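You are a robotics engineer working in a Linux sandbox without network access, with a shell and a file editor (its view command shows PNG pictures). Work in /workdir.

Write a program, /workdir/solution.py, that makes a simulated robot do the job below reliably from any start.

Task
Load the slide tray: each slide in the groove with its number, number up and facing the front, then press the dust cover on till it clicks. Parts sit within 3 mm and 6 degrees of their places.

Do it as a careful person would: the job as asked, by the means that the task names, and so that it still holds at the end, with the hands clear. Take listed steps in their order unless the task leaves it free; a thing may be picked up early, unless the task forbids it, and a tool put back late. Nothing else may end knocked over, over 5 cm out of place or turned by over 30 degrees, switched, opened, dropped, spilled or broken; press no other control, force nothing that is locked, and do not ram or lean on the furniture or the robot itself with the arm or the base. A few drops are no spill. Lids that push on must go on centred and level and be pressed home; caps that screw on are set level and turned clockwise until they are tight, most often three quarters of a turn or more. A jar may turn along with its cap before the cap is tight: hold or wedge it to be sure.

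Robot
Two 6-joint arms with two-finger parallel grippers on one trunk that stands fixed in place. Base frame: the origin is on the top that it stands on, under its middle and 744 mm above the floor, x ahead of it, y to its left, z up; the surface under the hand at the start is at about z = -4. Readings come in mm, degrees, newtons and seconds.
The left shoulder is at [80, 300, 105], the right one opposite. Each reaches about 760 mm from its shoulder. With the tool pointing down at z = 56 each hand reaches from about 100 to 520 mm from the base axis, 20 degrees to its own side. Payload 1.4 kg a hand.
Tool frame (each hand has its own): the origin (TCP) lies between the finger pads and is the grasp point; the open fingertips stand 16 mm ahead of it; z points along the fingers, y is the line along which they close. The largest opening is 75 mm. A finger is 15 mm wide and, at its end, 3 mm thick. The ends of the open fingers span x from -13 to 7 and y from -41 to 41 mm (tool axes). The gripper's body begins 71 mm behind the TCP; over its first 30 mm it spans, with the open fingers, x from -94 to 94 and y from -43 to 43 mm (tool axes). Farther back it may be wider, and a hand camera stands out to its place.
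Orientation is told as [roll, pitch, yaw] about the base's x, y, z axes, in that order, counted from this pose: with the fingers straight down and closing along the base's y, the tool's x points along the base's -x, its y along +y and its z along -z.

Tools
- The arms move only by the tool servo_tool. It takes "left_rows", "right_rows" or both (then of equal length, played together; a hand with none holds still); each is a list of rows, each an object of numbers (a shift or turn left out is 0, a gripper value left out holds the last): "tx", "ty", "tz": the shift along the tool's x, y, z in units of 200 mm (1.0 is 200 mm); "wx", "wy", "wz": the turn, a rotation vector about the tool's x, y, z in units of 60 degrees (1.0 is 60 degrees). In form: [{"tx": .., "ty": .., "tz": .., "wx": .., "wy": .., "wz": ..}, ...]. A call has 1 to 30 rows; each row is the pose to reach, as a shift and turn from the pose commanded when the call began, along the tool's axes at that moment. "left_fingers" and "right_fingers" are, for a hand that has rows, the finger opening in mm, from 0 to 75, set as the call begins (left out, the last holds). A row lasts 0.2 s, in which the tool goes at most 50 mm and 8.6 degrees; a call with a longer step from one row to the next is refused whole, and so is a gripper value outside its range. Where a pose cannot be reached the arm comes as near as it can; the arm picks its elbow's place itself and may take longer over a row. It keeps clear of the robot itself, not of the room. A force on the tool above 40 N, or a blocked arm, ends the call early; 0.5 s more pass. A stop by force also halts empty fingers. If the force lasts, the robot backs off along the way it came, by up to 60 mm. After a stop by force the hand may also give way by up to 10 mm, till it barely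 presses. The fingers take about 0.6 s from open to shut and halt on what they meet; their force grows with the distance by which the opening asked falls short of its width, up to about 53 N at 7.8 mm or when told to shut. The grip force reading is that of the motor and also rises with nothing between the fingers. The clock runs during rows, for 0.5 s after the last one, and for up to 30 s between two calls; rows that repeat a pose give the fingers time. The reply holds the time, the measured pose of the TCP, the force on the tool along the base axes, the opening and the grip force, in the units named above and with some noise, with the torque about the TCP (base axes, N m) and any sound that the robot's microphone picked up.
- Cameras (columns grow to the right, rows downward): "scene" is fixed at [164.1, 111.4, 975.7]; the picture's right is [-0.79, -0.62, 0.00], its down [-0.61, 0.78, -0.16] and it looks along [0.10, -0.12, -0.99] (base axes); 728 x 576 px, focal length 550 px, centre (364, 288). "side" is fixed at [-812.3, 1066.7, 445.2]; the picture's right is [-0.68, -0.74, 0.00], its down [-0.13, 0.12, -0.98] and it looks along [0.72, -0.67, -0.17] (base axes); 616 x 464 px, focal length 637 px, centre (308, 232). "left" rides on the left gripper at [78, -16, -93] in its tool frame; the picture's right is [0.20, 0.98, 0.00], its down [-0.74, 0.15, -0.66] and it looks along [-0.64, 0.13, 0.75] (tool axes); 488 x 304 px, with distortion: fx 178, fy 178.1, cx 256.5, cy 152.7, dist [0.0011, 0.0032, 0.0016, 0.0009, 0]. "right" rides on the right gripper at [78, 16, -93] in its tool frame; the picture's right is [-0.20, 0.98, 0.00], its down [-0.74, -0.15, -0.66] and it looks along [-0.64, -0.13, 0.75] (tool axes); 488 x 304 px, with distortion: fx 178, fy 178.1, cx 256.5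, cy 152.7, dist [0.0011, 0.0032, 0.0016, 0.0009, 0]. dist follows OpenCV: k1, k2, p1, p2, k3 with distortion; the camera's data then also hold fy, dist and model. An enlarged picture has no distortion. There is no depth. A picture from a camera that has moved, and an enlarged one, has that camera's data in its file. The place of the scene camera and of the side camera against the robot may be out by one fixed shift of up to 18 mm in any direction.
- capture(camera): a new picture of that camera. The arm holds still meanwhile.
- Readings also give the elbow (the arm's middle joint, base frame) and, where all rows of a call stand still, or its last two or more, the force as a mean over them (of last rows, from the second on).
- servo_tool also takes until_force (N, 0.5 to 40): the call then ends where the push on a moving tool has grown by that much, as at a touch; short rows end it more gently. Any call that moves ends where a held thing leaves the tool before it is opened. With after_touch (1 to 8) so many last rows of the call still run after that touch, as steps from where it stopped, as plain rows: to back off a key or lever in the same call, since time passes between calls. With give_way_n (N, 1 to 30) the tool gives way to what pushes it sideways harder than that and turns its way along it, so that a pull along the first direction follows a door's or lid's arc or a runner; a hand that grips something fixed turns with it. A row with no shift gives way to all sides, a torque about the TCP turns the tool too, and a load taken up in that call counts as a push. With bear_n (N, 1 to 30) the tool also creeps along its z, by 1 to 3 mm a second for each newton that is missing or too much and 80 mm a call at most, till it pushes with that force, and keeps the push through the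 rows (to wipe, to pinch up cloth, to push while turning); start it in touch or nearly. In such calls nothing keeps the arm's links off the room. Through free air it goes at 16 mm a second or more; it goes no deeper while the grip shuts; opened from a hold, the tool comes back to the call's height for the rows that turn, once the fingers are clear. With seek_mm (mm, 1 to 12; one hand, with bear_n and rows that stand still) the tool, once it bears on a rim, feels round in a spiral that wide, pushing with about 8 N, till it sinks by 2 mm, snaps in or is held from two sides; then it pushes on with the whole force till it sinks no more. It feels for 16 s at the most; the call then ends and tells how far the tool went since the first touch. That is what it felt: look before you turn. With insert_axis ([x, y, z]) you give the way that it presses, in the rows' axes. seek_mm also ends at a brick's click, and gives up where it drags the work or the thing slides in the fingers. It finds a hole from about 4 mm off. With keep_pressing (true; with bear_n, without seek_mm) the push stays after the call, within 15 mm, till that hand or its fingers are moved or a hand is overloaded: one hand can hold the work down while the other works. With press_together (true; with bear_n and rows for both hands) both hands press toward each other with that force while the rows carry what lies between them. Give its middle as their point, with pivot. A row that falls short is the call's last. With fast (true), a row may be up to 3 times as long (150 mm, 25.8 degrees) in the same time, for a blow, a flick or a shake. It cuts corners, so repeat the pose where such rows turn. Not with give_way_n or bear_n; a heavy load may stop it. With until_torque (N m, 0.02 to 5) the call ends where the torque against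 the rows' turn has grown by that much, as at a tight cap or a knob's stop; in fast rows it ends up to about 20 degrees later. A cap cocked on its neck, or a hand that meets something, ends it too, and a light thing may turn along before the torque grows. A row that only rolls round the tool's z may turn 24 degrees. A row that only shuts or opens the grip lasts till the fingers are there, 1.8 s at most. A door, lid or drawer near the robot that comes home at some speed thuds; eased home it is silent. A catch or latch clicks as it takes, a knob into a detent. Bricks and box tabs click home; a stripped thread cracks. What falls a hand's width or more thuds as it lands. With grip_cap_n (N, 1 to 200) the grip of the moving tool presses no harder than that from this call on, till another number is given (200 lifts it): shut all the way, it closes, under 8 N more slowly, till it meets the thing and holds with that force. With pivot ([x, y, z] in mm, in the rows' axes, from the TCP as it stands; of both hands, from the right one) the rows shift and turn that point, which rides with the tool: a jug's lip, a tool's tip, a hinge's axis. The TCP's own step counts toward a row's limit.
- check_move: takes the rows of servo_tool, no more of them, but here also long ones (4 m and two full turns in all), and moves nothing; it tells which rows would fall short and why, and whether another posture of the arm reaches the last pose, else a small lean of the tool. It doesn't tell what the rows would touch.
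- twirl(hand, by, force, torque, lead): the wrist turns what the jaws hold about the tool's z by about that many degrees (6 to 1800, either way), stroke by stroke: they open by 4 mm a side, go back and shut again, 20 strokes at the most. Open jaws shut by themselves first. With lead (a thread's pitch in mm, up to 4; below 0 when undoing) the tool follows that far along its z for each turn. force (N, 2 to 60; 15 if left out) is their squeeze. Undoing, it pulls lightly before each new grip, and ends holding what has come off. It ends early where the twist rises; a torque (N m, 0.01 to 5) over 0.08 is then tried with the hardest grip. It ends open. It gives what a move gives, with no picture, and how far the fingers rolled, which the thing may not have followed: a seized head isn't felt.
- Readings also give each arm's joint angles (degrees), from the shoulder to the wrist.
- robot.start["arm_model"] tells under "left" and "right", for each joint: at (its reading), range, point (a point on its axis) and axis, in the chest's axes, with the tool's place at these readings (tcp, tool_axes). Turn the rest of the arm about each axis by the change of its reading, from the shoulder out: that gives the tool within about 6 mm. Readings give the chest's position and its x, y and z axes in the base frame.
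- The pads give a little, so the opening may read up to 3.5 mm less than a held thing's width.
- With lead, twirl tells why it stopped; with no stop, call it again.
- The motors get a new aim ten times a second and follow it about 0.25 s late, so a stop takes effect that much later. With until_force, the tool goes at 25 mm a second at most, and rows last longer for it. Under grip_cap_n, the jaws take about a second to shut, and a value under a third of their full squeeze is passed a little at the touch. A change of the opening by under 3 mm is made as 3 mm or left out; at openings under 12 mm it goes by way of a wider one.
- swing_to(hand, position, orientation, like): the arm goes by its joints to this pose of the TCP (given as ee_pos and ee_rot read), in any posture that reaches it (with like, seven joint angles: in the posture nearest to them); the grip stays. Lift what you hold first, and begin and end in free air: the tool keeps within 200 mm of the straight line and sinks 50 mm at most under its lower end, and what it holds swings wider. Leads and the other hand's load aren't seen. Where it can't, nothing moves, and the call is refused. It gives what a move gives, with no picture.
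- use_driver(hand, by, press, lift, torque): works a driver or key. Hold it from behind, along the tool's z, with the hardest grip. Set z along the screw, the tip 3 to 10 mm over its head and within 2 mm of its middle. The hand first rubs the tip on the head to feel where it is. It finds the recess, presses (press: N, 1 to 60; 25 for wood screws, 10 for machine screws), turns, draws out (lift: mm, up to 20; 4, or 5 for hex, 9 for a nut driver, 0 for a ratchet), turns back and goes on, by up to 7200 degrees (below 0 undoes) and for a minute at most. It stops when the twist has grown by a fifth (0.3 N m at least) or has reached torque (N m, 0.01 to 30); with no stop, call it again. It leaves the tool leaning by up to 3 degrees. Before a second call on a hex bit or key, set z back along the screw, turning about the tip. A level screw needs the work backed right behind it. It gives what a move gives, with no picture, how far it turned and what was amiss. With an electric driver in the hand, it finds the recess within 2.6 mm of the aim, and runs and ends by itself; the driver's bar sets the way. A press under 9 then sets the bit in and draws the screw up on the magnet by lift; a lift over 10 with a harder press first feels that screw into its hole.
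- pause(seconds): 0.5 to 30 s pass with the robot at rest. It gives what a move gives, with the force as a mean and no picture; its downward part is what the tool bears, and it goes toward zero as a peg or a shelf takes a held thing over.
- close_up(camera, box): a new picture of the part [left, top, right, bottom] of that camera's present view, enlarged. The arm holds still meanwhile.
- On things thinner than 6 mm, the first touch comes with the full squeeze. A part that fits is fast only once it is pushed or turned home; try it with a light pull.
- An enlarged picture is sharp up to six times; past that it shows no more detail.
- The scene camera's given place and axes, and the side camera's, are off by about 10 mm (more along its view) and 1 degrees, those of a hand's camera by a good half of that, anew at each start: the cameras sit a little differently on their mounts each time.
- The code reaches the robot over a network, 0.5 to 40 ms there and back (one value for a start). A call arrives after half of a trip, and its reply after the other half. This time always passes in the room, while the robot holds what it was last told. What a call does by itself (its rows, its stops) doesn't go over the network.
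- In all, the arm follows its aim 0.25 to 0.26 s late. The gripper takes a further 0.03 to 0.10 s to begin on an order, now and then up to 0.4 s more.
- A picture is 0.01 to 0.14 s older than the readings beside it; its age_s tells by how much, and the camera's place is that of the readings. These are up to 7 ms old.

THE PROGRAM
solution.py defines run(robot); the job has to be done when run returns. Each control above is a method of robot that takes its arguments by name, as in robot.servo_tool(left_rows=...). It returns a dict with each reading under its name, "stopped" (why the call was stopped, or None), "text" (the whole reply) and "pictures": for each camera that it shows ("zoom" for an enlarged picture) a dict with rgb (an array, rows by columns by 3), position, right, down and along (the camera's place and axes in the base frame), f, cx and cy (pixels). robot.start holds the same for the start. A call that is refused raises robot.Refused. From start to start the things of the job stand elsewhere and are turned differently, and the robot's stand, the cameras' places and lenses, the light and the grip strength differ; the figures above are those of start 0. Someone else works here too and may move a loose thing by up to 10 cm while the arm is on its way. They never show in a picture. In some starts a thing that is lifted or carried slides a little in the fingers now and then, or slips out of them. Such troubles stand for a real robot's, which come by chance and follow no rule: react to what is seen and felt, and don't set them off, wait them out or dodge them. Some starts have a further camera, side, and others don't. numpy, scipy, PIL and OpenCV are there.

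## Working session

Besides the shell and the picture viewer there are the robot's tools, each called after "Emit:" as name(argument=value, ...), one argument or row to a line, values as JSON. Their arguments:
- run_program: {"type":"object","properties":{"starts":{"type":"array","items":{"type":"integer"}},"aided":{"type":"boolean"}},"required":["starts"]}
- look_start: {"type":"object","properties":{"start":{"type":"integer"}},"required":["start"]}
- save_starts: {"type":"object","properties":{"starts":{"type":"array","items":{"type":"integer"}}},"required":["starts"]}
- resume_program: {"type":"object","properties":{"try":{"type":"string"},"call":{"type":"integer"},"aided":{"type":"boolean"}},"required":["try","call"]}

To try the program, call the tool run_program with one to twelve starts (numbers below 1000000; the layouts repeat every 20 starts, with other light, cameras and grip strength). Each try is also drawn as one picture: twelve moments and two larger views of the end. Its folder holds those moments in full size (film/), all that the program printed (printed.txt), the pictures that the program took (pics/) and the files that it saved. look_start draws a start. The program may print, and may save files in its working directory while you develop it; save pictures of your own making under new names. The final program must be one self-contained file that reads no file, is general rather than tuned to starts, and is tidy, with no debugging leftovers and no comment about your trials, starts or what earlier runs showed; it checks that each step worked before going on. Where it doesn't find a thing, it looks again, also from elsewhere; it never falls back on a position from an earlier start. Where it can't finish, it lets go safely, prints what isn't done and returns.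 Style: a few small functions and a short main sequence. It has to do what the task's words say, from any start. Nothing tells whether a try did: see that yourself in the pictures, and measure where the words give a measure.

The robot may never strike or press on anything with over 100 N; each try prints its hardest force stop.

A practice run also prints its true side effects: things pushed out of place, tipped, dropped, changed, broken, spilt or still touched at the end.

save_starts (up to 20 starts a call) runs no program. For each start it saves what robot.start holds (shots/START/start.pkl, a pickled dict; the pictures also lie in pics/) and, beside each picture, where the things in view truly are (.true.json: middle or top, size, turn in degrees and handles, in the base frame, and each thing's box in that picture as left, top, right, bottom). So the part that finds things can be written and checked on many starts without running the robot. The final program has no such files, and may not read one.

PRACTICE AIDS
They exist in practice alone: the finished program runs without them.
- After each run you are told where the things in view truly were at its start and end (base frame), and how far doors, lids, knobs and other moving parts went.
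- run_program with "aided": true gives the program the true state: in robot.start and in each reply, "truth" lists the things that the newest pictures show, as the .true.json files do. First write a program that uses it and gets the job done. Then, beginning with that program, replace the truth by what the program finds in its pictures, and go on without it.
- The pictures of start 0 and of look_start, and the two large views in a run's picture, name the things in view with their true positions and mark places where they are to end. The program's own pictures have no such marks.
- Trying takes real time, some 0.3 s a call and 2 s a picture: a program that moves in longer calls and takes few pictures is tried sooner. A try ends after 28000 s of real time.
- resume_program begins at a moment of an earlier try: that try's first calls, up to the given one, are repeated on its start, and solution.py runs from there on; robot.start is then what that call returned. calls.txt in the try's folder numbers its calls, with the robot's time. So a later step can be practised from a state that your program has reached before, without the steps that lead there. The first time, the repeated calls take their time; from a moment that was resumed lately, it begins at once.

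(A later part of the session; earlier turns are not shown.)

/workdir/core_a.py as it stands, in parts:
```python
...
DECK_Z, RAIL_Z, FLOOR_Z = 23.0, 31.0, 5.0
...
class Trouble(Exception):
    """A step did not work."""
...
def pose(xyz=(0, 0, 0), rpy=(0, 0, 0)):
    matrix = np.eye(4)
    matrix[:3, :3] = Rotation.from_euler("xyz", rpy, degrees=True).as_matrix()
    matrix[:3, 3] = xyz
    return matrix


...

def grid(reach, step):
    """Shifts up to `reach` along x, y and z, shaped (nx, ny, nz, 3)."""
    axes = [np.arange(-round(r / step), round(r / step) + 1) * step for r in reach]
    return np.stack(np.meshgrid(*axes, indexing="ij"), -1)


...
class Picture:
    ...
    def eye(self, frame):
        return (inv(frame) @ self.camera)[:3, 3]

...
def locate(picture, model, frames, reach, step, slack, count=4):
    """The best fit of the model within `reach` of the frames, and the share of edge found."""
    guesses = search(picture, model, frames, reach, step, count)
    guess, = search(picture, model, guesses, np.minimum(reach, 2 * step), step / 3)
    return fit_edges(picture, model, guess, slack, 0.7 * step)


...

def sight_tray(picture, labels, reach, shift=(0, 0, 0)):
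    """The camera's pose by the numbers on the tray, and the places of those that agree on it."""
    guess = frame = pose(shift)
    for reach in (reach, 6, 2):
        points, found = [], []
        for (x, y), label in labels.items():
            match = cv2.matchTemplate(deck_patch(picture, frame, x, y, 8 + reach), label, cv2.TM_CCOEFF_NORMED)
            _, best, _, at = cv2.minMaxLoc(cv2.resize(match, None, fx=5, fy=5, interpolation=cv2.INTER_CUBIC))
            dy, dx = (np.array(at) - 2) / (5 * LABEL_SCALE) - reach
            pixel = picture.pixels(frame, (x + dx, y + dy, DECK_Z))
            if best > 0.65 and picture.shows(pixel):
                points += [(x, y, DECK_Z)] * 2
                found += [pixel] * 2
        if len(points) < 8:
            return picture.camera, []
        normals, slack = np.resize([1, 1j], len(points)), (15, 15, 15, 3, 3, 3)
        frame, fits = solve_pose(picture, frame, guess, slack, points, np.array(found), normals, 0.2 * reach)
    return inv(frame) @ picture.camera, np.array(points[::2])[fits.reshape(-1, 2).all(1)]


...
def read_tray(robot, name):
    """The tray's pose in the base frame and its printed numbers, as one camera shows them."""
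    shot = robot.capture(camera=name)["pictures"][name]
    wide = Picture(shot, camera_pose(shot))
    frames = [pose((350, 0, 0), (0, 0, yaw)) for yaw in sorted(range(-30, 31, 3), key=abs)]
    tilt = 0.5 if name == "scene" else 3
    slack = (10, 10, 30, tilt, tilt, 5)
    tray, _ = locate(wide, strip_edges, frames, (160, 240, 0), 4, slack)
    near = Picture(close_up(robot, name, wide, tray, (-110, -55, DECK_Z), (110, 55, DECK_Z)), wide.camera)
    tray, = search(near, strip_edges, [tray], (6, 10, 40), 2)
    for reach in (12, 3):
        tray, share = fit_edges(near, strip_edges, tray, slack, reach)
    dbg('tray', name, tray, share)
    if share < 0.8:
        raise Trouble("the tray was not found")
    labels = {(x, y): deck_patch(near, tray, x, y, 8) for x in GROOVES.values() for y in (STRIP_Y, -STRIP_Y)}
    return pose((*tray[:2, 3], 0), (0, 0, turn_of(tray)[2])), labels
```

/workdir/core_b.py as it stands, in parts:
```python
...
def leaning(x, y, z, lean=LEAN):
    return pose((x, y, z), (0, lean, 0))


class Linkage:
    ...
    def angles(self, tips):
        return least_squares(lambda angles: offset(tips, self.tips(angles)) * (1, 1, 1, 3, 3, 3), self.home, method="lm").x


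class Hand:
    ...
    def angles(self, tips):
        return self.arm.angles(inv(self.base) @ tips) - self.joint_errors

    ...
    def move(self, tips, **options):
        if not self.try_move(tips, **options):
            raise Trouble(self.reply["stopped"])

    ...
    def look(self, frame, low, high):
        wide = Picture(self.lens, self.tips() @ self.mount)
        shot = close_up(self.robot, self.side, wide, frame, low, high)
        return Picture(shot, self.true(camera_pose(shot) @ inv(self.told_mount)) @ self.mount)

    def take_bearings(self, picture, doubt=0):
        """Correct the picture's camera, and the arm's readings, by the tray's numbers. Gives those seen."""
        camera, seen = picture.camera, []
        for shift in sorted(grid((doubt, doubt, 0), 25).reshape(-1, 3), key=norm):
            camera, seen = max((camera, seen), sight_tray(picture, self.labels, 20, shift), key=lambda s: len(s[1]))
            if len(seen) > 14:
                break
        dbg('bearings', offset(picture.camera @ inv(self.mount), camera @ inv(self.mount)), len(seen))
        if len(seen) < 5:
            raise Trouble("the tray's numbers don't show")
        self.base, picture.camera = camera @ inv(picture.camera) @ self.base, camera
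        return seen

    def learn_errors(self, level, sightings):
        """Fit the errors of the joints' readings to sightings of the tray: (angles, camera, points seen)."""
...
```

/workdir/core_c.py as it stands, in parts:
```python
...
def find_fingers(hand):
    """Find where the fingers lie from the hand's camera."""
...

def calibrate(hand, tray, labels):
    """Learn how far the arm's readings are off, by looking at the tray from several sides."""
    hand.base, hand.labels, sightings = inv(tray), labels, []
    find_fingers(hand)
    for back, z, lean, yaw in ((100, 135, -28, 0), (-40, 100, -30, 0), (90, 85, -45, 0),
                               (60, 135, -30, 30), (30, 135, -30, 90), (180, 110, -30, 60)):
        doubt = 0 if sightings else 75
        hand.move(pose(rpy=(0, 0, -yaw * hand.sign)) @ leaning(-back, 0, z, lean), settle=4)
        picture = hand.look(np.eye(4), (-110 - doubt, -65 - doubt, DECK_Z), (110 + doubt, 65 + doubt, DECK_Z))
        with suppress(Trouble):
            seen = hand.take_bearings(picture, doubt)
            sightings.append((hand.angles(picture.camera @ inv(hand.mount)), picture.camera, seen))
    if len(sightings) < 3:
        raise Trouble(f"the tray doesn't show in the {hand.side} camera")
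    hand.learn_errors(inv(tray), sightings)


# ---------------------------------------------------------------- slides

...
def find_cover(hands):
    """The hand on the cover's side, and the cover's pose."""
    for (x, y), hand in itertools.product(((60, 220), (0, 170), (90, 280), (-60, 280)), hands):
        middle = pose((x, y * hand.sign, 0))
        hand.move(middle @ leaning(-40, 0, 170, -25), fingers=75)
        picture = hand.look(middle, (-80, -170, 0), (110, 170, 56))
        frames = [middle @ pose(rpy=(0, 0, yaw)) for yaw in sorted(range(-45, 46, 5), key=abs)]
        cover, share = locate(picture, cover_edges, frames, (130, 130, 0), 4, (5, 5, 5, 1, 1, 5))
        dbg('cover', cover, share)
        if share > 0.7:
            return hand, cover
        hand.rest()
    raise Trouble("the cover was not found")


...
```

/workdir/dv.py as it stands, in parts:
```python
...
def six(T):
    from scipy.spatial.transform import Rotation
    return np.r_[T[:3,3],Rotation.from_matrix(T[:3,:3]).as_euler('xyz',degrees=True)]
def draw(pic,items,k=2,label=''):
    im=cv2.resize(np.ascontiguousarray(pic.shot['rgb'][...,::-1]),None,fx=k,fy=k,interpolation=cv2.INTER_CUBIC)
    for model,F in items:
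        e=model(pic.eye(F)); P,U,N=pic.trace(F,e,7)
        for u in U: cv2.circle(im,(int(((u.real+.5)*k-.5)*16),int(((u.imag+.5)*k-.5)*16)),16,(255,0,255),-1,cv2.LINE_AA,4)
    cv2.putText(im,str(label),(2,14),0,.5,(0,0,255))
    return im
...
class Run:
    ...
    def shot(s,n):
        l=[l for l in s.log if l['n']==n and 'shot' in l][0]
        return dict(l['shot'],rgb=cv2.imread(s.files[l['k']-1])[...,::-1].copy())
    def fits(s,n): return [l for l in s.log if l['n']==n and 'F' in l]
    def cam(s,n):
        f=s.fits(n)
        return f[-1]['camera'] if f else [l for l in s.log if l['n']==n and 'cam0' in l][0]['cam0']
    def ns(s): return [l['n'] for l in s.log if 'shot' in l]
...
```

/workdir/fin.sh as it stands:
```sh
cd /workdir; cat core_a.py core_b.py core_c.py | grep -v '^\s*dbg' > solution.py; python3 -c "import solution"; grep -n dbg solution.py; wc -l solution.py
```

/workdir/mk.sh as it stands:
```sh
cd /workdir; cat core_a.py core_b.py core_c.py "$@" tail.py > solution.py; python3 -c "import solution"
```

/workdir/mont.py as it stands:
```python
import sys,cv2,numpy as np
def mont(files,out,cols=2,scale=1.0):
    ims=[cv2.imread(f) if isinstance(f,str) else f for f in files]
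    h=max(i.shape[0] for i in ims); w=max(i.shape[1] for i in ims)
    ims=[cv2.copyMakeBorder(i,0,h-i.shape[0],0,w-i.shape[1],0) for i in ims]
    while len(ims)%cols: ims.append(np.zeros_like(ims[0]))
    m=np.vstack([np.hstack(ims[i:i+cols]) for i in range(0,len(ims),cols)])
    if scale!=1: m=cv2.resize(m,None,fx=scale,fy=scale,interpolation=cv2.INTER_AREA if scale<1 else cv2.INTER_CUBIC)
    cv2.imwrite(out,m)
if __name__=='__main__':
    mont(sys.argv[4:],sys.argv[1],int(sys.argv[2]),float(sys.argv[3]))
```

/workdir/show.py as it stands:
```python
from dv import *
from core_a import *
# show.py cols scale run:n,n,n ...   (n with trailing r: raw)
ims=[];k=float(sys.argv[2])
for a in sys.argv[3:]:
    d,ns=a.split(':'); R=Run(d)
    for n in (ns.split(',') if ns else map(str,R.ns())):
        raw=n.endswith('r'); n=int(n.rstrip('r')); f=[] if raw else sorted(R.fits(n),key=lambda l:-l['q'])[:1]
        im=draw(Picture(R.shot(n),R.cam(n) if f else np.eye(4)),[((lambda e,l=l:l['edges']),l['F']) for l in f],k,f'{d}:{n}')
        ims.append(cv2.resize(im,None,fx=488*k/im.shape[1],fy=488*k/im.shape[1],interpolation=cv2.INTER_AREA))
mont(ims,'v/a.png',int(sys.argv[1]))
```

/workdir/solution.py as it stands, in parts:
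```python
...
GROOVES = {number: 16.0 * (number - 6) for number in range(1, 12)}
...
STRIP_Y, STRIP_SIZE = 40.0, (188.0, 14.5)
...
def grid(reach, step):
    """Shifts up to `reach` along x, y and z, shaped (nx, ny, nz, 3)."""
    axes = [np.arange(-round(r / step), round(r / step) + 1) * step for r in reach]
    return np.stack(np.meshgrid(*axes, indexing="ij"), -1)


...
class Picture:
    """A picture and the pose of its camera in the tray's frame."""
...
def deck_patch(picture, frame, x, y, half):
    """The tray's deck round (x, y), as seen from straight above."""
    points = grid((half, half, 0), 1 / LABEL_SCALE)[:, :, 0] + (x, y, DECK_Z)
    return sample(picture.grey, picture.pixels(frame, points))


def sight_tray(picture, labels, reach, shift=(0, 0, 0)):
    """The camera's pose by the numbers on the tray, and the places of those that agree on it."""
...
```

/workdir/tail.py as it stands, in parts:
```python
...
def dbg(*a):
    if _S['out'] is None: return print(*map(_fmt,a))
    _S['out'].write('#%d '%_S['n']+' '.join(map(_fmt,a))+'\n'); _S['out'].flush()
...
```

```bash
cd /workdir && python3 st.py '018*' | cut -c1-300; grep -h 'ENTERED False' runs/018*/dbg.txt | wc -l; grep -h ' groove ' runs/018*/dbg.txt | tr -d '[]' | awk '{print $4,$5,$6,$7,$8,$9,$10}' | python3 -c "
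import sys,numpy as np; np.set_printoptions(suppress=True,precision=2)
a=np.loadtxt(sys.stdin); print(a.min(0),a.max(0),a.mean(0),sep='\n')"; grep -B6 -A2 'NOTE.*left the tool' runs/018_start47/dbg.txt | cut -c1-170
```

```text
018_start40 
   #120 TROUBLE stopped in row 5 (right hand): the held thing left the tool #390'snap'
018_start41 #370'snap'
018_start42 #367'snap'
018_start43 #75 slip11 [-1.5 0.2 36.1 -0.3 -29.5 -0.7] #99 slip10 [-1.4 -0.4 36.5 -0.1 -29.4 -0.4] lean5=-12.0 #369'snap'
018_start44 lean5=-24.0 #381'snap'
018_start45 #391'snap'
018_start46 #361'snap'
018_start47 #63 FOUND 9 
   #156 TROUBLE slide 10 was not found
018_start48 #375'snap'
018_start49 #75 slip11 [-1.2 0.3 38.3 -0.2 -29.4 -0.4] #123 slip9 [-0.5 0.5 36.1 -0.2 -28.4 -0.2] lean5=-18.0 
   #347 TROUBLE the cover is not where it was #376'snap'
018_start50 #75 slip11 [0.1 0.2 35.6 -0.5 -29.3 -0.6] 
   #322 TROUBLE stopped in row 5 (left hand): the held thing left the tool #386'snap'
018_start51 #362'snap'
1
[-13.7   -1.    -4.6   -1.3   -1.7   -1.3    0.56]
[10.6   1.    4.4   0.8   6.3   0.9   0.99]
[-0.59 -0.08  0.17 -0.12  1.26 -0.17  0.91]
```

View /workdir/runs/018_start47/film.png

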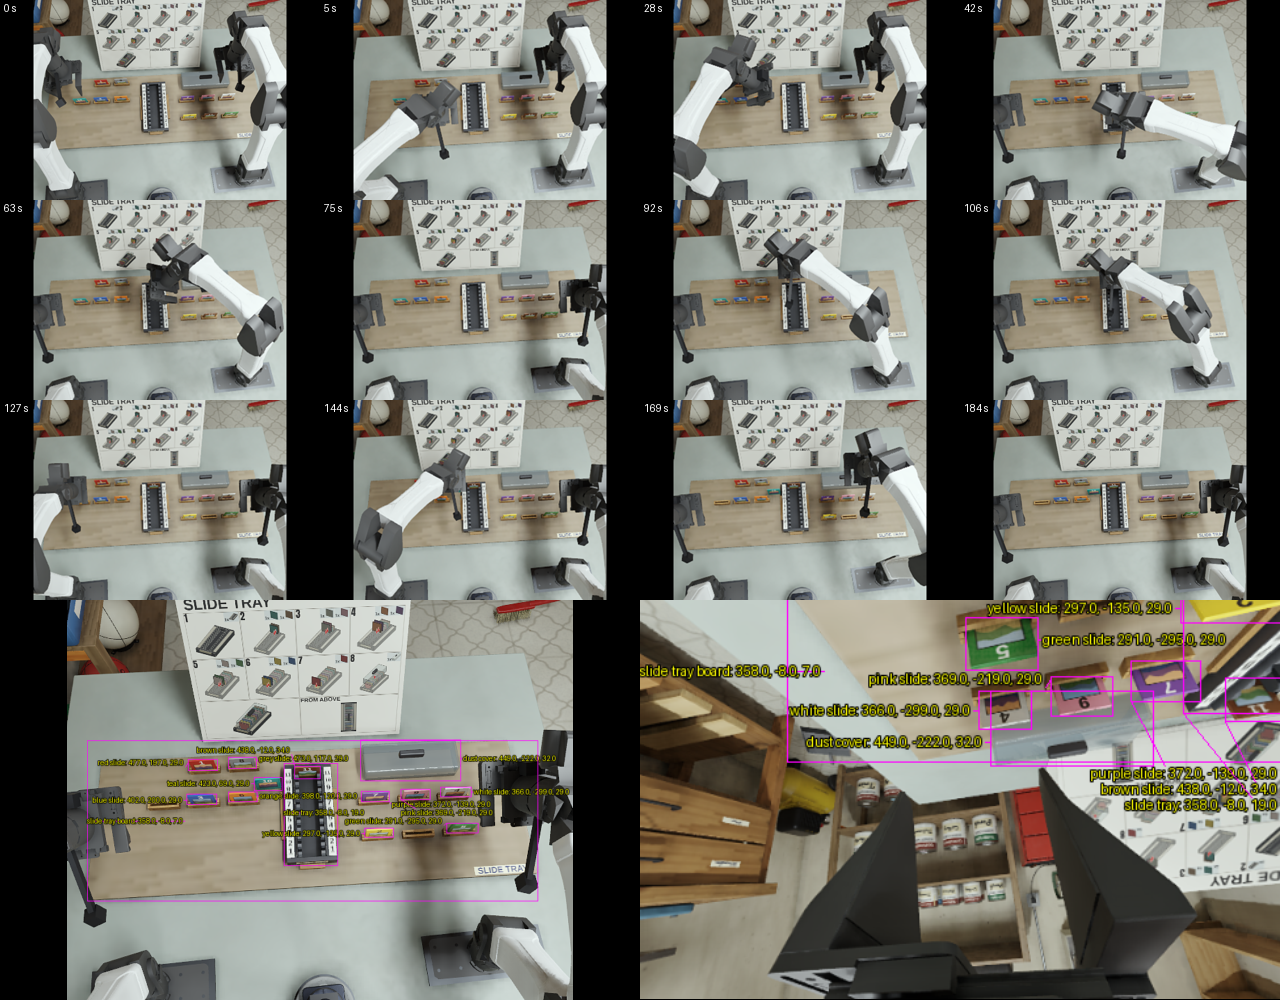

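```bash
cd /workdir; grep -v ' mv ' runs/018_start47/dbg.txt | sed -n '1,22p' | cut -c1-170; echo ...; grep -v ' mv ' runs/018_start47/dbg.txt | sed -n '/pick 10/,/TRUTH 10\|groove 10/p' | cut -c1-170 | head -30
```

```text
#4 tray scene [365.9 -0.1 -1.3 -0.1 1.5 -2.3] 1.00
#6 fingers [1.4 -0.7 -6.1 -0.4 0.0 0.2] 0.75
#8 fingers [1.2 -0.7 -3.7 0.1 0.0 0.2] 1.00
#10 bearings [0.0 -53.4 -19.7 0.8 1.8 1.1] 10
#12 bearings [2.1 -11.0 5.4 0.0 0.4 -0.0] 5
#14 bearings [-0.0 0.0 0.0 -0.0 -0.0 -0.0] 0
#16 bearings [-3.0 -0.4 0.8 -0.7 1.2 0.1] 11
#18 bearings [8.6 -2.2 7.1 0.3 -0.2 1.3] 11
#20 bearings [10.5 1.9 -4.2 0.4 -0.3 -0.5] 10
#20 errors [-0.0 -0.2 0.0 3.3 -3.0 1.4 26.7 -59.8 -9.3 -0.0 -0.9 1.5] 7.91
#23 read 10 0.73 0.95
#23 cand [33.1 213.6 -4.4 -0.4 1.2 0.3] 1.00
#24 read 3 0.80 0.98
#24 cand [33.0 133.4 -3.0 0.5 1.1 1.1] 0.95
#25 read 1 0.70 0.96
#25 cand [108.7 133.8 -2.3 0.2 1.0 1.0] 1.00
#28 read 3 0.80 0.98
#28 cand [33.0 132.7 -3.2 0.2 0.9 1.0] 1.00
#29 read 10 0.72 0.95
#29 cand [33.3 213.1 -4.3 -0.4 0.8 0.2] 1.00
#30 read 1 0.61 0.82
#30 cand [109.0 133.0 -2.6 -0.0 0.1 0.8] 0.97
...
#91 pick 10 [35.2 213.2 -2.3 -0.6 0.8 -0.2] [0.0 -30.0 0.0]
#91 read 10 0.72 0.96
#93 sight [35.5 212.8 -2.1 -0.6 -0.1 -0.7] 1.00
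#99 bearings [-1.7 -0.6 0.2 0.0 -0.1 -0.0] 4
#99 held [60.3 0.6 61.7 0.2 -0.1 0.4] 0.99 grip [-1.3 -0.6 32.1 -0.2 -29.2 -0.1]
#101 bearings [-1.8 0.0 0.8 -0.0 0.3 -0.1] 4
#101 held [63.9 -0.1 37.9 0.0 -0.1 -0.1] 0.99 grip [-1.5 -0.6 32.2 -0.2 -29.3 -0.1]
#103 bearings [-2.2 -0.4 0.2 -0.0 0.0 -0.1] 4
#103 held [63.9 0.3 22.4 -0.0 -0.1 -0.0] 0.97 grip [-1.6 -0.6 32.3 -0.1 -29.3 -0.1]
#103 ENTERED True
#109 bearings [-1.3 0.8 1.0 -0.0 0.4 -0.0] 5
#109 read 10 0.72 0.96
#109 groove 10 [-3.4 0.1 -4.6 -1.3 0.8 0.7] 0.99
```

```bash
cd /workdir && for s in 40 50; do grep -B4 -A12 'NOTE.*left the tool' runs/018_start$s/dbg.txt | cut -c1-150; echo; done; grep ' cover \|lifted' runs/018_start49/dbg.txt;  grep -h 'lifted' runs/018*/dbg.txt | cut -c1-20 | tr '\n' ' '
```

```text
#117 sight [19.1 -211.9 -0.1 -0.3 0.4 0.7] 0.97
#118     mv r 166.80 [395.5, -147.5, 47.1] [-0.2, -28.6, 4.4] F [-0.5, 0.3, 0.8] g 49.30 25.70
#119     mv r 168.30 [394.5, -147.7, 63.6] [-0.4, -28.3, 4.5] F [0.1, 0.4, -1.3] g 49.30 25.50
#120     mv r 170.00 [395.5, -148.8, 141.2] [-0.3, -28.3, 4.4] F [1.0, 0.9, 0.8] g 38.20 0.10
#120 NOTE stopped in row 5 (right hand): the held thing left the tool; the commanded pose is now the measured one {'stopped in row 5 (right hand)': 't
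#120 TROUBLE stopped in row 5 (right hand): the held thing left the tool; the commanded pose is now the measured one
#121     mv r 171.70 [395.5, -148.7, 141.1] [-0.3, -28.3, 4.5] F [0.3, -0.2, 0.2] g 62.10 0.10
#122     mv r 172.60 [395.5, -148.7, 141.1] [-0.3, -28.3, 4.5] F [-0.2, 0.4, -0.2] g 62.10 0.10
#123     mv r 174.80 [393.8, 63.6, 116.5] [1.1, -30.1, 3.7] F [1.2, 0.9, -0.3] g 75.10 0.10
#124 bearings [0.0 -1.2 0.2 -0.3 0.1 -0.3] 13
#124 read 8 0.65 0.67
#124 groove 9 [-13.7 -0.2 0.9 -0.5 6.3 0.1] 0.56
#125     mv r 176.10 [394.1, 63.4, 143.8] [1.3, -30.2, 3.6] F [-1.7, -2.6, -1.6] g 75.10 0.10
#126     mv r 179.20 [277.1, -332.6, 168.3] [-1.5, -31.3, 1.9] F [0.9, -0.9, 1.8] g 75.10 0.00
#127     mv l 180.40 [311.2, 278.0, 187.0] [-1.7, -26.1, 5.6] F [-0.4, 1.3, -0.7] g 75.10 0.10
#129 read 6 0.88 0.99
#129 cand [34.5 131.7 -2.8 1.1 1.2 0.6] 1.00

#319 sight [109.6 212.4 0.5 0.8 -0.2 -0.2] 0.97
#320     mv l 506.70 [430.4, 229.4, 50.4] [-3.7, -30.4, 6.8] F [-1.1, 0.5, 0.1] g 49.40 22.10
#321     mv l 508.30 [430.6, 230.0, 66.2] [-3.5, -29.9, 6.8] F [0.2, 0.6, -0.3] g 49.40 21.90
#322     mv l 509.70 [432.2, 229.3, 143.2] [-3.5, -30.1, 6.7] F [2.6, -0.1, 0.7] g 37.60 0.10
#322 NOTE stopped in row 5 (left hand): the held thing left the tool; the commanded pose is now the measured one {'stopped in row 5 (left hand)': 'the
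#322 TROUBLE stopped in row 5 (left hand): the held thing left the tool; the commanded pose is now the measured one
#323     mv l 511.40 [432.2, 229.4, 143.0] [-3.5, -30.0, 6.7] F [0.4, 0.3, 0.3] g 61.60 0.10
#324     mv l 512.40 [432.2, 229.4, 143.0] [-3.5, -30.0, 6.7] F [1.1, 0.2, 0.4] g 61.60 0.10
#325     mv l 514.90 [228.0, 2.1, 116.2] [-5.3, -27.7, 8.1] F [-0.7, 0.9, -0.8] g 74.50 0.10
#326 bearings [-0.7 -0.3 1.0 0.0 -0.1 -0.3] 16
#326 read 2 0.72 0.98
#326 groove 1 [10.6 0.8 4.4 0.5 -1.7 0.3] 0.81
#327     mv l 516.20 [228.4, 1.2, 145.3] [-5.4, -27.7, 8.2] F [0.1, 0.6, -0.3] g 74.50 0.10
#328     mv l 519.00 [282.9, 323.9, 170.3] [-2.4, -32.3, 2.7] F [-1.1, -0.3, -1.3] g 74.50 0.10
#329     mv l 520.30 [273.7, 229.3, 186.8] [-4.7, -25.1, 7.7] F [-0.2, 0.9, -0.7] g 74.50 0.00
#331 read 1 0.70 0.97
#331 cand [109.7 213.3 -0.9 1.0 0.3 -0.2] 1.00

#341 cover [12.2 278.5 -7.6 -0.4 -0.2 -5.2] 0.44
#345 cover [102.9 -212.5 -0.3 -0.2 -0.9 0.5] 0.97
#347 cover [95.8 -199.2 1.8 -0.4 -1.8 0.4] 0.24 [7.5 -14.9 32.9 0.3 1.0 -0.3]
#347 TROUBLE the cover is not where it was
#351 cover [70.3 144.7 0.2 -0.7 0.4 -3.1] 0.49
#355 cover [72.5 -275.3 0.7 -0.4 -0.3 1.4] 0.99
#357 cover [71.6 -275.1 -0.0 -0.9 0.3 1.5] 0.95 [1.8 -0.4 36.7 0.5 -0.7 0.1]
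#359 cover [71.6 -274.9 0.4 -0.7 0.3 1.4] 0.95 [-0.0 0.5 -1.0 -0.2 0.0 0.2]
#362 lifted 0.89 [0.2 -0.8 -0.6 -0.2 -0.3 -0.2] [0.0 0.8 45.7 0.1 -29.7 0.4]
#377 lifted 0.79 [-0 #356 lifted 0.90 [0. #353 lifted 0.78 [0. #351 lifted 0.83 [-0 #362 lifted 0.89 [1. #372 lifted 0.90 [-0 #348 lifted 0.81 [0. #362 lifted 0.91 [0. #362 lifted 0.89 [0. #372 lifted 0.87 [0. #348 lifted 0.83 [0. 
```

```bash
cd /workdir && python3 show.py 3 1 '018_start47:4r,10r,12r,14r,16r,18r'; grep -A12 'NOTE.*left the tool' runs/007_start2/dbg.txt | grep TRUTH; grep -h -m1 ' bearings ' runs/01[68]*/dbg.txt
```

```text
#34 TRUTH 11 [-54.0 -213.0 31.0] 1.00 20
#8 bearings [-9.7 -0.3 1.6 -0.3 -0.8 0.1] 19
#8 bearings [-25.4 -3.6 2.5 0.4 1.1 1.2] 22
#8 bearings [12.5 -8.0 -12.3 -0.2 -1.6 1.7] 22
#8 bearings [-17.1 23.8 1.5 1.5 0.4 0.8] 22
#8 bearings [-11.0 -12.9 5.4 -0.5 -2.0 4.3] 21
#8 bearings [2.2 -21.3 -3.0 0.3 -1.9 2.3] 21
#8 bearings [0.2 16.7 -5.3 0.6 0.1 0.3] 22
#8 bearings [-4.7 31.3 -1.5 1.9 -2.5 1.4] 22
#8 bearings [6.0 18.1 -10.7 2.5 -0.4 -4.8] 19
#8 bearings [-9.7 -0.8 -7.9 2.6 -0.8 0.3] 21
#8 bearings [2.4 9.7 -15.5 0.6 1.2 -2.8] 22
#8 bearings [-6.7 10.5 -4.7 2.3 0.7 -5.0] 22
#8 bearings [-7.3 -2.5 -0.6 0.8 0.2 -3.7] 22
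#8 bearings [-10.1 8.0 -1.8 0.7 -1.0 -1.6] 18
#8 bearings [10.1 -5.8 -17.2 2.3 -0.2 -4.8] 18
#8 bearings [8.5 11.1 -8.8 5.3 -1.3 -1.1] 22
#8 bearings [-10.3 -1.9 -0.1 0.0 -3.3 -0.1] 22
#8 bearings [6.9 15.7 -7.2 0.7 -2.2 -1.3] 22
#8 bearings [-13.2 -3.6 -2.3 2.1 -0.1 0.4] 18
#10 bearings [0.0 -53.4 -19.7 0.8 1.8 1.1] 10
#8 bearings [-2.2 1.9 -13.2 1.5 1.2 -2.3] 22
#8 bearings [18.7 27.7 -12.5 4.0 -0.3 -5.7] 22
#8 bearings [3.3 23.2 -8.5 3.2 -1.9 -4.1] 22
#8 bearings [2.1 2.7 -7.0 0.0 -0.4 0.2] 22
```

View /workdir/v/a.png

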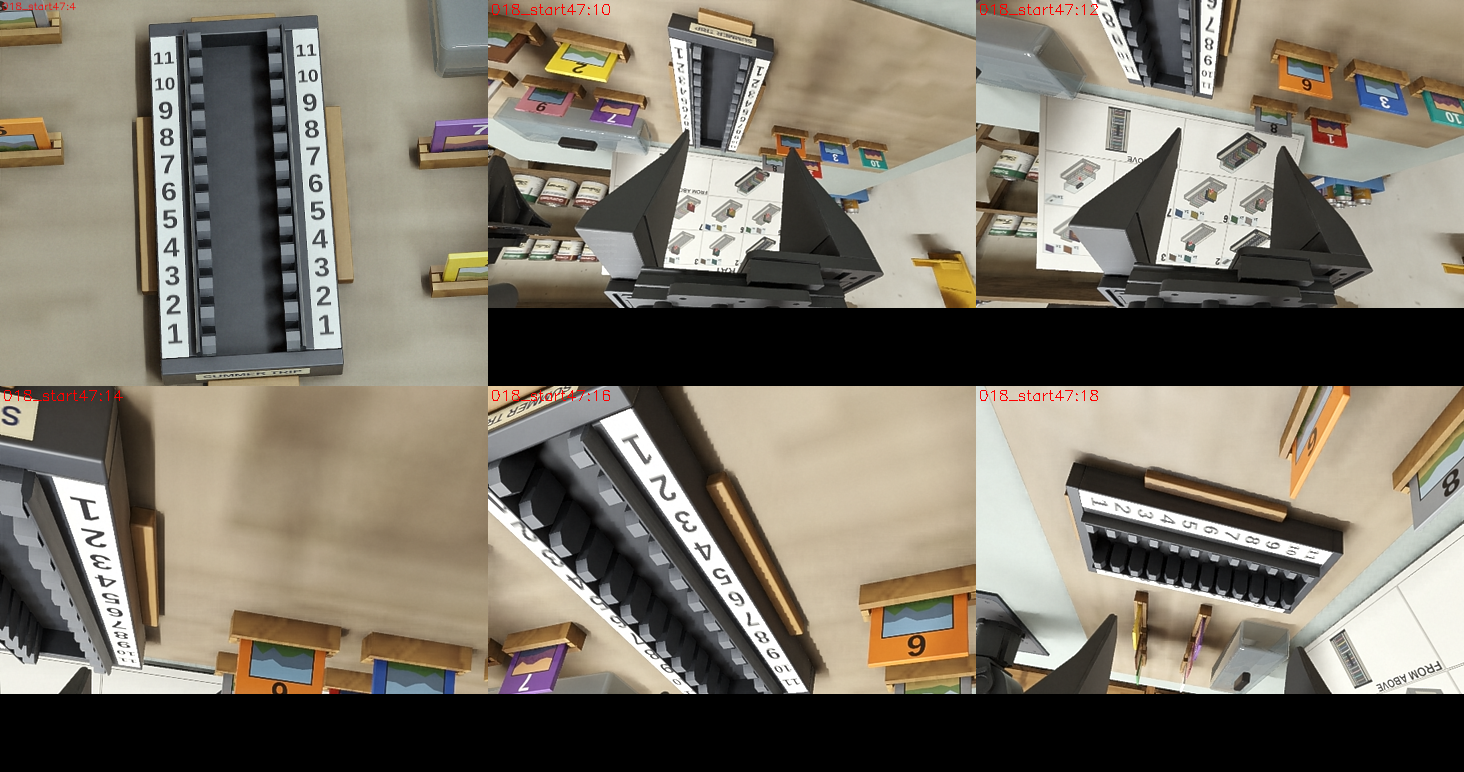

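```bash
cd /workdir && cat > t3.py <<'EOF'
from dv import *
import solution as S
from solution import *
def labels_of(R):
    n=R.ns()[3] if R.shot(R.ns()[0])['rgb'].shape[0]==304 else R.ns()[1]
    f=R.fits(n)[-1]; near=Picture(R.shot(n),f['camera'])
    return {(x, y): deck_patch(near, f['F'], x, y, 8) for x in GROOVES.values() for y in (STRIP_Y, -STRIP_Y)}
if __name__=='__main__':
    R=Run('018_start47'); L=labels_of(R)
    p=Picture(R.shot(10),R.cam(10)); print(p.shot['f'])
    for shift in sorted(grid((75,75,0),25).reshape(-1,3),key=norm):
        c,seen=sight_tray(p,L,20,shift)
        if len(seen): print(shift,len(seen),six(c@inv(p.camera)), np.unique(np.array(seen)[:,1],return_counts=True))
EOF
python3 t3.py
```

```text
182.8
[ 0 50  0] 8 [  5.6 -50.3 -20.8   0.6   1.5   1.3] (array([-40.]), array([8]))
[ 0 75  0] 10 [  4.8 -50.6 -20.5   0.2   1.8   1.4] (array([-40.]), array([10]))
```

```bash
cd /workdir && cat > t4.py <<'EOF'
from t3 import *
import re
for d in sorted(glob.glob('runs/01[68]*')):
    R=Run(d[5:]); L=labels_of(R); txt=open(d+'/dbg.txt').read()
    for m in re.finditer(r'fingers \[.*\n.*\n#(\d+) bearings',txt):
        n=int(m[1]); p=Picture(R.shot(n),R.cam(n)); t=time.time()
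        frames=[pose(rpy=(0,0,y)) for y in (0,-3,3,-6,6,-9,9)]
        F,q=locate(p,strip_edges,frames,(72,72,32),4,(15,15,15,3,3,3))
        t=time.time()-t
        p.camera=inv(F)@p.camera
        c,seen=sight_tray(p,L,20)
        print(d[5:],n,int(p.shot['f']),six(F),'%.2f'%q,len(seen),six(c@inv(p.camera)),'%.1fs'%t)
EOF
python3 t4.py
```

```text
016_start11 8 187 [ 6.6  1.   2.6  0.2  0.8 -0. ] 1.00 19 [-0.9 -0.1  1.  -0.1  0.  -0.1] 0.6s
016_start11 37 180 [  3.  -13.8   4.5  -1.3  -0.5   1.1] 1.00 22 [-8.4  0.6  2.   0.2 -1.5  0.2] 0.6s
016_start13 8 183 [25.3  0.9 12.9  0.2 -1.1 -1.3] 1.00 22 [-0.7 -0.2  0.7  0.   0.  -0. ] 0.6s
016_start13 37 184 [ 1.9 -7.9 -5.5  0.3  1.9 -1. ] 1.00 22 [-7.6 -0.1  1.3  0.  -1.7  0.1] 0.6s
016_start14 8 193 [-26.9   8.3   3.4   0.6  -0.4  -1.7] 1.00 22 [-6.7 -0.2  0.6 -0.4 -2.1 -0.3] 0.6s
016_start14 37 180 [-24.8  20.2  13.2   4.3  -0.4  -2. ] 1.00 22 [ 0.6 -0.1 -0.4 -0.2 -0.2 -0.1] 0.6s
016_start15 8 187 [ 16.3 -28.7   7.5  -0.8  -0.4  -1.3] 1.00 22 [ 0.3  0.  -0.4  0.1 -0.   0.1] 0.6s
016_start15 37 183 [ 18.  -16.1   7.3   1.   -0.6  -0.8] 1.00 22 [ 0.5 -0.1 -0.4 -0.   0.   0. ] 0.6s
016_start16 8 180 [ 1.6 12.2 -2.2  2.2  0.1 -3.8] 1.00 21 [-6.8 -0.1  0.5 -0.2 -1.9 -0.2] 0.6s
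016_start16 37 193 [ 2.7 24.2  6.   1.9 -0.4  2.4] 1.00 22 [ 0.4 -0.  -0.3 -0.1 -0.1  0. ] 0.6s
016_start17 8 188 [-13.7  19.6  -0.5   0.3  -0.3  -2.5] 1.00 20 [-6.8 -0.2  0.6 -0.5 -2.2 -0.4] 0.6s
016_start17 37 181 [-3.  11.2  1.3 -1.3  0.   1.5] 1.00 22 [ 0.3 -0.  -0.2 -0.  -0.1  0. ] 0.6s
016_start18 8 180 [ -2.4 -18.6   4.8  -0.5  -0.2  -0.6] 1.00 22 [ 0.2 -0.  -0.  -0.1 -0.1 -0.1] 0.6s
016_start18 37 186 [  7.9 -11.7   6.4  -0.3  -1.9   0.9] 1.00 22 [ 0.4 -0.1 -0.4 -0.2 -0.1 -0.1] 0.6s
016_start19 8 184 [-10.2 -37.1   0.7  -0.9   0.5  -2. ] 1.00 22 [-6.8  0.1  0.6  0.2 -1.9  0.2] 0.6s
016_start19 37 188 [-10.  -27.9   2.9   1.4   0.6   0.7] 1.00 20 [-7.2  0.5  1.   0.5 -1.9  0.4] 0.6s
016_start22 8 180 [ -7.  -21.1  10.    2.8  -0.5   3.1] 0.86 19 [ 3.1  1.7  2.6  7.2 -0.9 -0. ] 0.6s
016_start22 37 180 [-26.6   1.9   3.2   3.4   0.7  -0.2] 1.00 18 [-7.   0.2  0.8  0.1 -2.2  0.3] 0.6s
016_start26 8 180 [ 4.2 -6.5  9.4 -2.   0.3 -1.4] 1.00 21 [ 1.2  0.1 -0.7  0.1 -0.5  0.1] 0.6s
016_start26 37 180 [-3.5 18.4 17.1 -2.8  0.3 -3.2] 0.97 21 [-7.7 -1.8  1.4 -7.6  1.1  0.3] 0.6s
016_start28 8 183 [ -6.  -10.1  14.3  -1.8  -1.3   2.3] 1.00 22 [ 0.5  0.  -0.4  0.1 -0.2  0. ] 0.6s
016_start28 37 191 [-10.    2.3  12.2   2.4  -0.3  -1.4] 1.00 22 [ 0.5 -0.1 -0.5 -0.  -0.1 -0. ] 0.6s
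016_start32 8 180 [ -0.8 -12.6   9.7   3.1   0.2   3.1] 0.99 22 [-6.7  1.6  0.4  7.5  0.9 -0.3] 0.6s
016_start32 37 180 [  1.8 -12.4  -3.6   1.8   0.2  -2.6] 0.97 22 [ 5.1  0.2  1.7  0.4 -3.6  0.3] 0.6s
018_start40 8 180 [ 7.1  2.4  3.8 -2.4 -0.3  3. ] 1.00 22 [ 0.6  0.1 -0.5  0.1 -0.2  0. ] 0.6s
018_start40 38 182 [ 7.1 19.   6.8  1.2 -0.1  2.6] 1.00 22 [ 0.6 -0.  -0.4 -0.  -0.1  0.1] 0.6s
018_start41 8 180 [ 6.4 -9.   4.5 -1.3  0.7  1. ] 1.00 18 [ 0.3 -0.1 -0.1 -0.  -0.3 -0.1] 0.7s
018_start41 38 181 [ 18.1 -22.5  -0.6  -2.8   0.4  -0.5] 1.00 20 [ 0.3 -0.1 -0.3  0.1  0.   0. ] 0.6s
018_start42 8 180 [-17.2   1.3   9.2  -4.1   0.1   3.1] 1.00 18 [ 0.3  0.1 -0.5  0.1 -0.3 -0. ] 0.6s
018_start42 38 198 [-22.1  25.8   7.2   2.9   1.4   0. ] 1.00 22 [ 0.5 -0.1 -0.4 -0.2 -0.2 -0.1] 0.6s
018_start43 8 184 [-10.  -24.2   2.9   0.2  -0.1  -1.7] 0.88 22 [ 5.1  1.2 -0.4  5.4 -1.3 -0.2] 0.6s
018_start43 38 187 [0.5 8.7 1.4 0.5 0.4 1. ] 1.00 22 [ 0.6 -0.1 -0.4 -0.  -0.2 -0. ] 0.6s
018_start44 8 188 [-4.9  1.7 -0.5 -0.4  1.2 -0.2] 1.00 22 [-6.4 -0.1  0.3 -0.4 -2.1 -0.3] 0.6s
018_start44 39 182 [ 9.3 -3.5  6.2  0.1  0.9  1.5] 1.00 22 [ 0.7 -0.1 -0.5 -0.  -0.2  0. ] 0.6s
018_start45 8 180 [-21.1 -17.3   0.9  -1.2   0.2   0.9] 0.99 22 [-6.8  0.1  0.6  0.  -2.   0.1] 0.6s
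018_start45 38 180 [-16.1  -1.1   3.7   1.1   0.6   3.2] 1.00 22 [ 0.4 -0.  -0.3  0.  -0.   0. ] 0.6s
018_start46 8 180 [11.3 -2.6  7.4 -1.6 -0.3 -1.3] 1.00 18 [ 1.   0.1 -0.7  0.1 -0.4  0. ] 0.6s
018_start46 38 180 [ 0.8 21.4 13.5 -2.6  0.9 -3.4] 0.99 22 [-7.8 -1.7  1.3 -7.4  1.2  0.3] 0.6s
018_start47 10 182 [ 28.9 -30.5  20.5  -1.8  -0.9  -1.6] 0.88 9 [15.8  0.1 -0.9  0.2  1.7  0. ] 0.6s
018_start47 38 180 [-8.7 -7.3  1.8 -0.2  1.2  1.7] 1.00 21 [ 0.6 -0.1 -0.5 -0.  -0.2  0.1] 0.6s
018_start48 8 190 [-1.7 -4.7 14.8 -2.4 -1.2  1.4] 1.00 22 [-0. -0. -0. -0. -0.  0.] 0.7s
018_start48 38 180 [-5.3  9.6 13.4  2.3 -0.4 -1.9] 1.00 22 [ 0.  -0.1  0.  -0.  -0.   0. ] 0.6s
018_start49 8 180 [-20.7 -36.5   6.4  -3.4   0.3   3.3] 0.75 22 [ 0.6  0.8  1.2  2.8 -0.2  0.2] 0.6s
018_start49 38 190 [-22.3   1.    4.7   3.9   0.   -3.1] 1.00 21 [-0.   0.2  0.4 -0.2 -0.   0.3] 0.6s
018_start50 8 190 [-12.2 -28.8   7.9   1.1   0.2   2.4] 0.88 22 [-2.2  1.5  2.9  5.8 -1.7  0.2] 0.6s
018_start50 38 180 [-10.1 -27.5  -6.4   0.1   1.1  -1. ] 1.00 21 [-7.2  0.4  1.   0.5 -1.9  0.4] 0.6s
018_start51 8 180 [-6.4 -2.7  5.1  0.1  0.4 -0.1] 1.00 22 [-0.4  0.1  0.6  0.   0.   0.1] 0.6s
018_start51 38 180 [ -2.7 -17.8   5.2  -2.1   1.    1.6] 1.00 22 [-0.7  0.3  0.7  0.1  0.1  0.1] 0.6s
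```

```bash
cd /workdir && python3 - <<'EOF'
a=open('core_a.py').read()
a=a.replace('''def grid(reach, step):''','''def turned(frame, reach, step):
    """The frame, and the frame turned about its z by up to `reach` either way."""
    return [frame @ pose(rpy=(0, 0, yaw)) for yaw in sorted(range(-reach, reach + 1, step), key=abs)]


def grid(reach, step):''').replace('''    frames = [pose((350, 0, 0), (0, 0, yaw)) for yaw in sorted(range(-30, 31, 3), key=abs)]
''','').replace('locate(wide, strip_edges, frames,','locate(wide, strip_edges, turned(pose((350, 0, 0)), 30, 3),')
open('core_a.py','w').write(a)
b=open('core_b.py').read()
i=b.index('    def take_bearings'); j=b.index("        dbg('bearings'")
b=b[:i]+'''    def take_bearings(self, picture):
        """Correct the picture's camera, and the arm's readings, by the tray's numbers. Gives those seen."""
        camera, seen = sight_tray(picture, self.labels)
'''+b[j:]
open('core_b.py','w').write(b)
a=open('core_a.py').read()
a=a.replace("def sight_tray(picture, labels, reach, shift=(0, 0, 0)):","def sight_tray(picture, labels):").replace('''    guess = frame = pose(shift)
    for reach in (reach, 6, 2):''','''    guess = frame = np.eye(4)
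    for reach in (20, 6, 2):''')
open('core_a.py','w').write(a)
c=open('core_c.py').read()
i=c.index('def calibrate'); j=c.index('# ---------------------------------------------------------------- slides')
c=c[:i]+'''def find_strips(hand):
    """Take rough bearings by the outlines of the tray's two strips of numbers."""
    for x, z in ((-80, 135), (-50, 170), (-110, 120)):
        hand.move(leaning(x, 0, z, -25))
        picture = hand.look(np.eye(4), (-170, -130, DECK_Z), (170, 130, DECK_Z))
        tray, share = locate(picture, strip_edges, turned(np.eye(4), 9, 3), (72, 72, 32), 4, (15, 15, 15, 1, 1, 3))
        dbg('strips', tray, share)
        if share > 0.6:
            hand.base = inv(tray) @ hand.base
            return
    raise Trouble(f"the tray doesn't show in the {hand.side} camera")


def calibrate(hand, tray, labels):
    """Learn how far the arm's readings are off, by looking at the tray from several sides."""
    hand.base, hand.labels, sightings = inv(tray), labels, []
    find_fingers(hand)
    find_strips(hand)
    for back, z, lean, yaw in ((100, 135, -28, 0), (-40, 100, -30, 0), (90, 85, -45, 0),
                               (60, 135, -30, 30), (30, 135, -30, 90), (180, 110, -30, 60)):
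        hand.move(pose(rpy=(0, 0, -yaw * hand.sign)) @ leaning(-back, 0, z, lean), settle=4)
        picture = hand.look(np.eye(4), (-110, -65, DECK_Z), (110, 65, DECK_Z))
        with suppress(Trouble):
            seen = hand.take_bearings(picture)
            sightings.append((hand.angles(picture.camera @ inv(hand.mount)), picture.camera, seen))
    if len(sightings) < 3 or all(len(seen) <= len(GROOVES) for *_, seen in sightings):
        raise Trouble(f"the tray's numbers don't show in the {hand.side} camera")
    hand.learn_errors(inv(tray), sightings)


'''+c[j:]
c=c.replace('''        frames = [middle @ pose(rpy=(0, 0, yaw)) for yaw in sorted(range(-45, 46, 5), key=abs)]
        cover, share = locate(picture, cover_edges, frames,''','''        cover, share = locate(picture, cover_edges, turned(middle, 45, 5),''')
open('core_c.py','w').write(c)
EOF
sh fin.sh; cp solution.py fallback1.py
```

```text
782 solution.py
```

Emit:
run_program(
  starts=[47,52],
)

```text
start 47: the program ran to its end; ended at 583 s after 367 calls; force stops 0; side effects: none; picture: runs/019_start47/film.png
truly, at the start (base frame, mm): red slide middle [477.0, 197.0, 29.0], turned -92.0 degrees; yellow slide middle [297.0, -135.0, 29.0], turned -92.0 degrees; blue slide middle [402.0, 200.0, 29.0], turned -92.0 degrees; white slide middle [366.0, -299.0, 29.0], turned -92.0 degrees; green slide middle [291.0, -295.0, 29.0], turned -92.0 degrees; orange slide middle [398.0, 120.0, 29.0], turned -92.0 degrees; purple slide middle [372.0, -139.0, 29.0], turned -92.0 degrees; grey slide middle [473.0, 117.0, 29.0], turned -92.0 degrees; pink slide middle [369.0, -219.0, 29.0], turned -92.0 degrees; teal slide middle [405.0, 280.0, 29.0], turned -92.0 degrees; brown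 slide middle [294.0, -215.0, 29.0], turned -92.0 degrees; dust cover middle [449.0, -222.0, 32.0], turned -2.0 degrees; slide tray middle [358.0, -8.0, 19.0], turned -92.0 degrees; slide tray board middle [358.0, -8.0, 7.0], turned -92.0 degrees; slide tray leaflet middle [632.0, -13.0, 128.0], turned -93.0 degrees
truly, at the end (base frame, mm): red slide middle [278.0, -5.0, 34.0], turned -92.0 degrees; yellow slide middle [294.0, -6.0, 34.0], turned -93.0 degrees; blue slide middle [310.0, -7.0, 34.0], turned -92.0 degrees; white slide middle [326.0, -8.0, 34.0], turned -93.0 degrees; green slide middle [342.0, -7.0, 34.0], turned -92.0 degrees; orange slide middle [357.0, -8.0, 34.0], turned -92.0 degrees; purple slide middle [373.0, -9.0, 34.0], turned -93.0 degrees; grey slide middle [389.0, -9.0, 34.0], turned -92.0 degrees; pink slide middle [405.0, -10.0, 34.0], turned -93.0 degrees; teal slide middle [421.0, -11.0, 34.0], turned -92.0 degrees; brown slide middle [438.0, -11.0, 34.0], turned -92.0 degrees; dust cover middle [357.0, -8.0, 54.0], turned 88.0 degrees; slide tray middle [357.0, -8.0, 19.0], turned -92.0 degrees; slide tray board middle [358.0, -8.0, 7.0], turned -92.0 degrees

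start 52: the program ran to its end; ended at 609 s after 374 calls; force stops 0; side effects: none; picture: runs/019_start52/film.png
truly, at the start (base frame, mm): red slide middle [513.0, 197.0, 24.0], turned -95.0 degrees; yellow slide middle [319.0, -128.0, 24.0], turned -95.0 degrees; blue slide middle [438.0, 203.0, 24.0], turned -95.0 degrees; white slide middle [380.0, -294.0, 24.0], turned -95.0 degrees; green slide middle [305.0, -287.0, 24.0], turned -95.0 degrees; orange slide middle [431.0, 123.0, 24.0], turned -95.0 degrees; purple slide middle [394.0, -134.0, 24.0], turned -95.0 degrees; grey slide middle [506.0, 117.0, 24.0], turned -95.0 degrees; pink slide middle [387.0, -214.0, 24.0], turned -95.0 degrees; teal slide middle [445.0, 283.0, 24.0], turned -95.0 degrees; brown slide middle [312.0, -208.0, 24.0], turned -95.0 degrees; dust cover middle [467.0, -221.0, 27.0], turned -5.0 degrees; slide tray middle [385.0, -3.0, 14.0], turned -95.0 degrees; slide tray board middle [385.0, -3.0, 2.0], turned -95.0 degrees; slide tray leaflet middle [657.0, -55.0, 123.0], turned -95.0 degrees
truly, at the end (base frame, mm): red slide middle [306.0, 3.0, 29.0], turned -95.0 degrees; yellow slide middle [322.0, 2.0, 29.0], turned -95.0 degrees; blue slide middle [338.0, 0.0, 29.0], turned -95.0 degrees; white slide middle [354.0, -1.0, 29.0], turned -95.0 degrees; green slide middle [370.0, -2.0, 29.0], turned -95.0 degrees; orange slide middle [386.0, -4.0, 29.0], turned -94.0 degrees; purple slide middle [401.0, -5.0, 29.0], turned -95.0 degrees; grey slide middle [417.0, -6.0, 29.0], turned -95.0 degrees; pink slide middle [434.0, -8.0, 29.0], turned -95.0 degrees; teal slide middle [449.0, -9.0, 29.0], turned -94.0 degrees; brown slide middle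 [465.0, -10.0, 29.0], turned -95.0 degrees; dust cover middle [385.0, -3.0, 49.0], turned 86.0 degrees; slide tray middle [385.0, -3.0, 14.0], turned -95.0 degrees; slide tray board middle [385.0, -3.0, 2.0], turned -95.0 degrees
```

```bash
cd /workdir && sh mk.sh && cat > smp.py <<'EOF'
from dv import *
import re
from t3 import labels_of
from solution import *
def samples(pat='017*'):
    out=[]
    for d in sorted(glob.glob('runs/'+pat)):
        R=Run(d[5:]); L=labels_of(R)
        for m in re.finditer(r'#(\d+) TRUTH (\d+) \[(.*?)\] (\S+) (\S+)',open(d+'/dbg.txt').read()):
            n=int(m[1])
            out.append(dict(R=R,L=L,n=n,number=int(m[2]),c=np.array(m[3].split(),float),tilt=float(m[5]),name=d[14:]+':'+m[2]))
    return out
if __name__=='__main__':
    ims=[]
    for s in samples()[::3]+samples()[1:2]:
        p=Picture(s['R'].shot(s['n']),s['R'].cam(s['n'])); ims.append(draw(p,[],1,s['name'])); print(s['name'],int(p.shot['f']),s['c'],s['tilt'])
    mont(ims,'v/a.png',3)
EOF
python3 smp.py
```

```text
0:10 306 [ 71.2 291.7   1. ] 90.0
0:3 301 [103.7 276.5   4. ] 88.0
0:9 294 [  47.9 -203.8   17. ] 51.0
0:4 293 [  21.8 -292.9   31. ] 17.0
12:8 307 [151.8 169.9   0. ] 104.0
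12:1 312 [ 80.  209.8   9. ] 107.0
12:7 343 [  20.  -125.7   31. ] 75.0
12:2 343 [ -12.9 -127.6    2. ] 90.0
7:6 323 [ 35.5 130.3  25. ] 0.0
7:11 330 [ -51.7 -209.9   39. ] 0.0
7:5 330 [ -88.7 -268.3    9. ] 106.0
0:8 308 [113.6 129.1  39. ] 0.0
```

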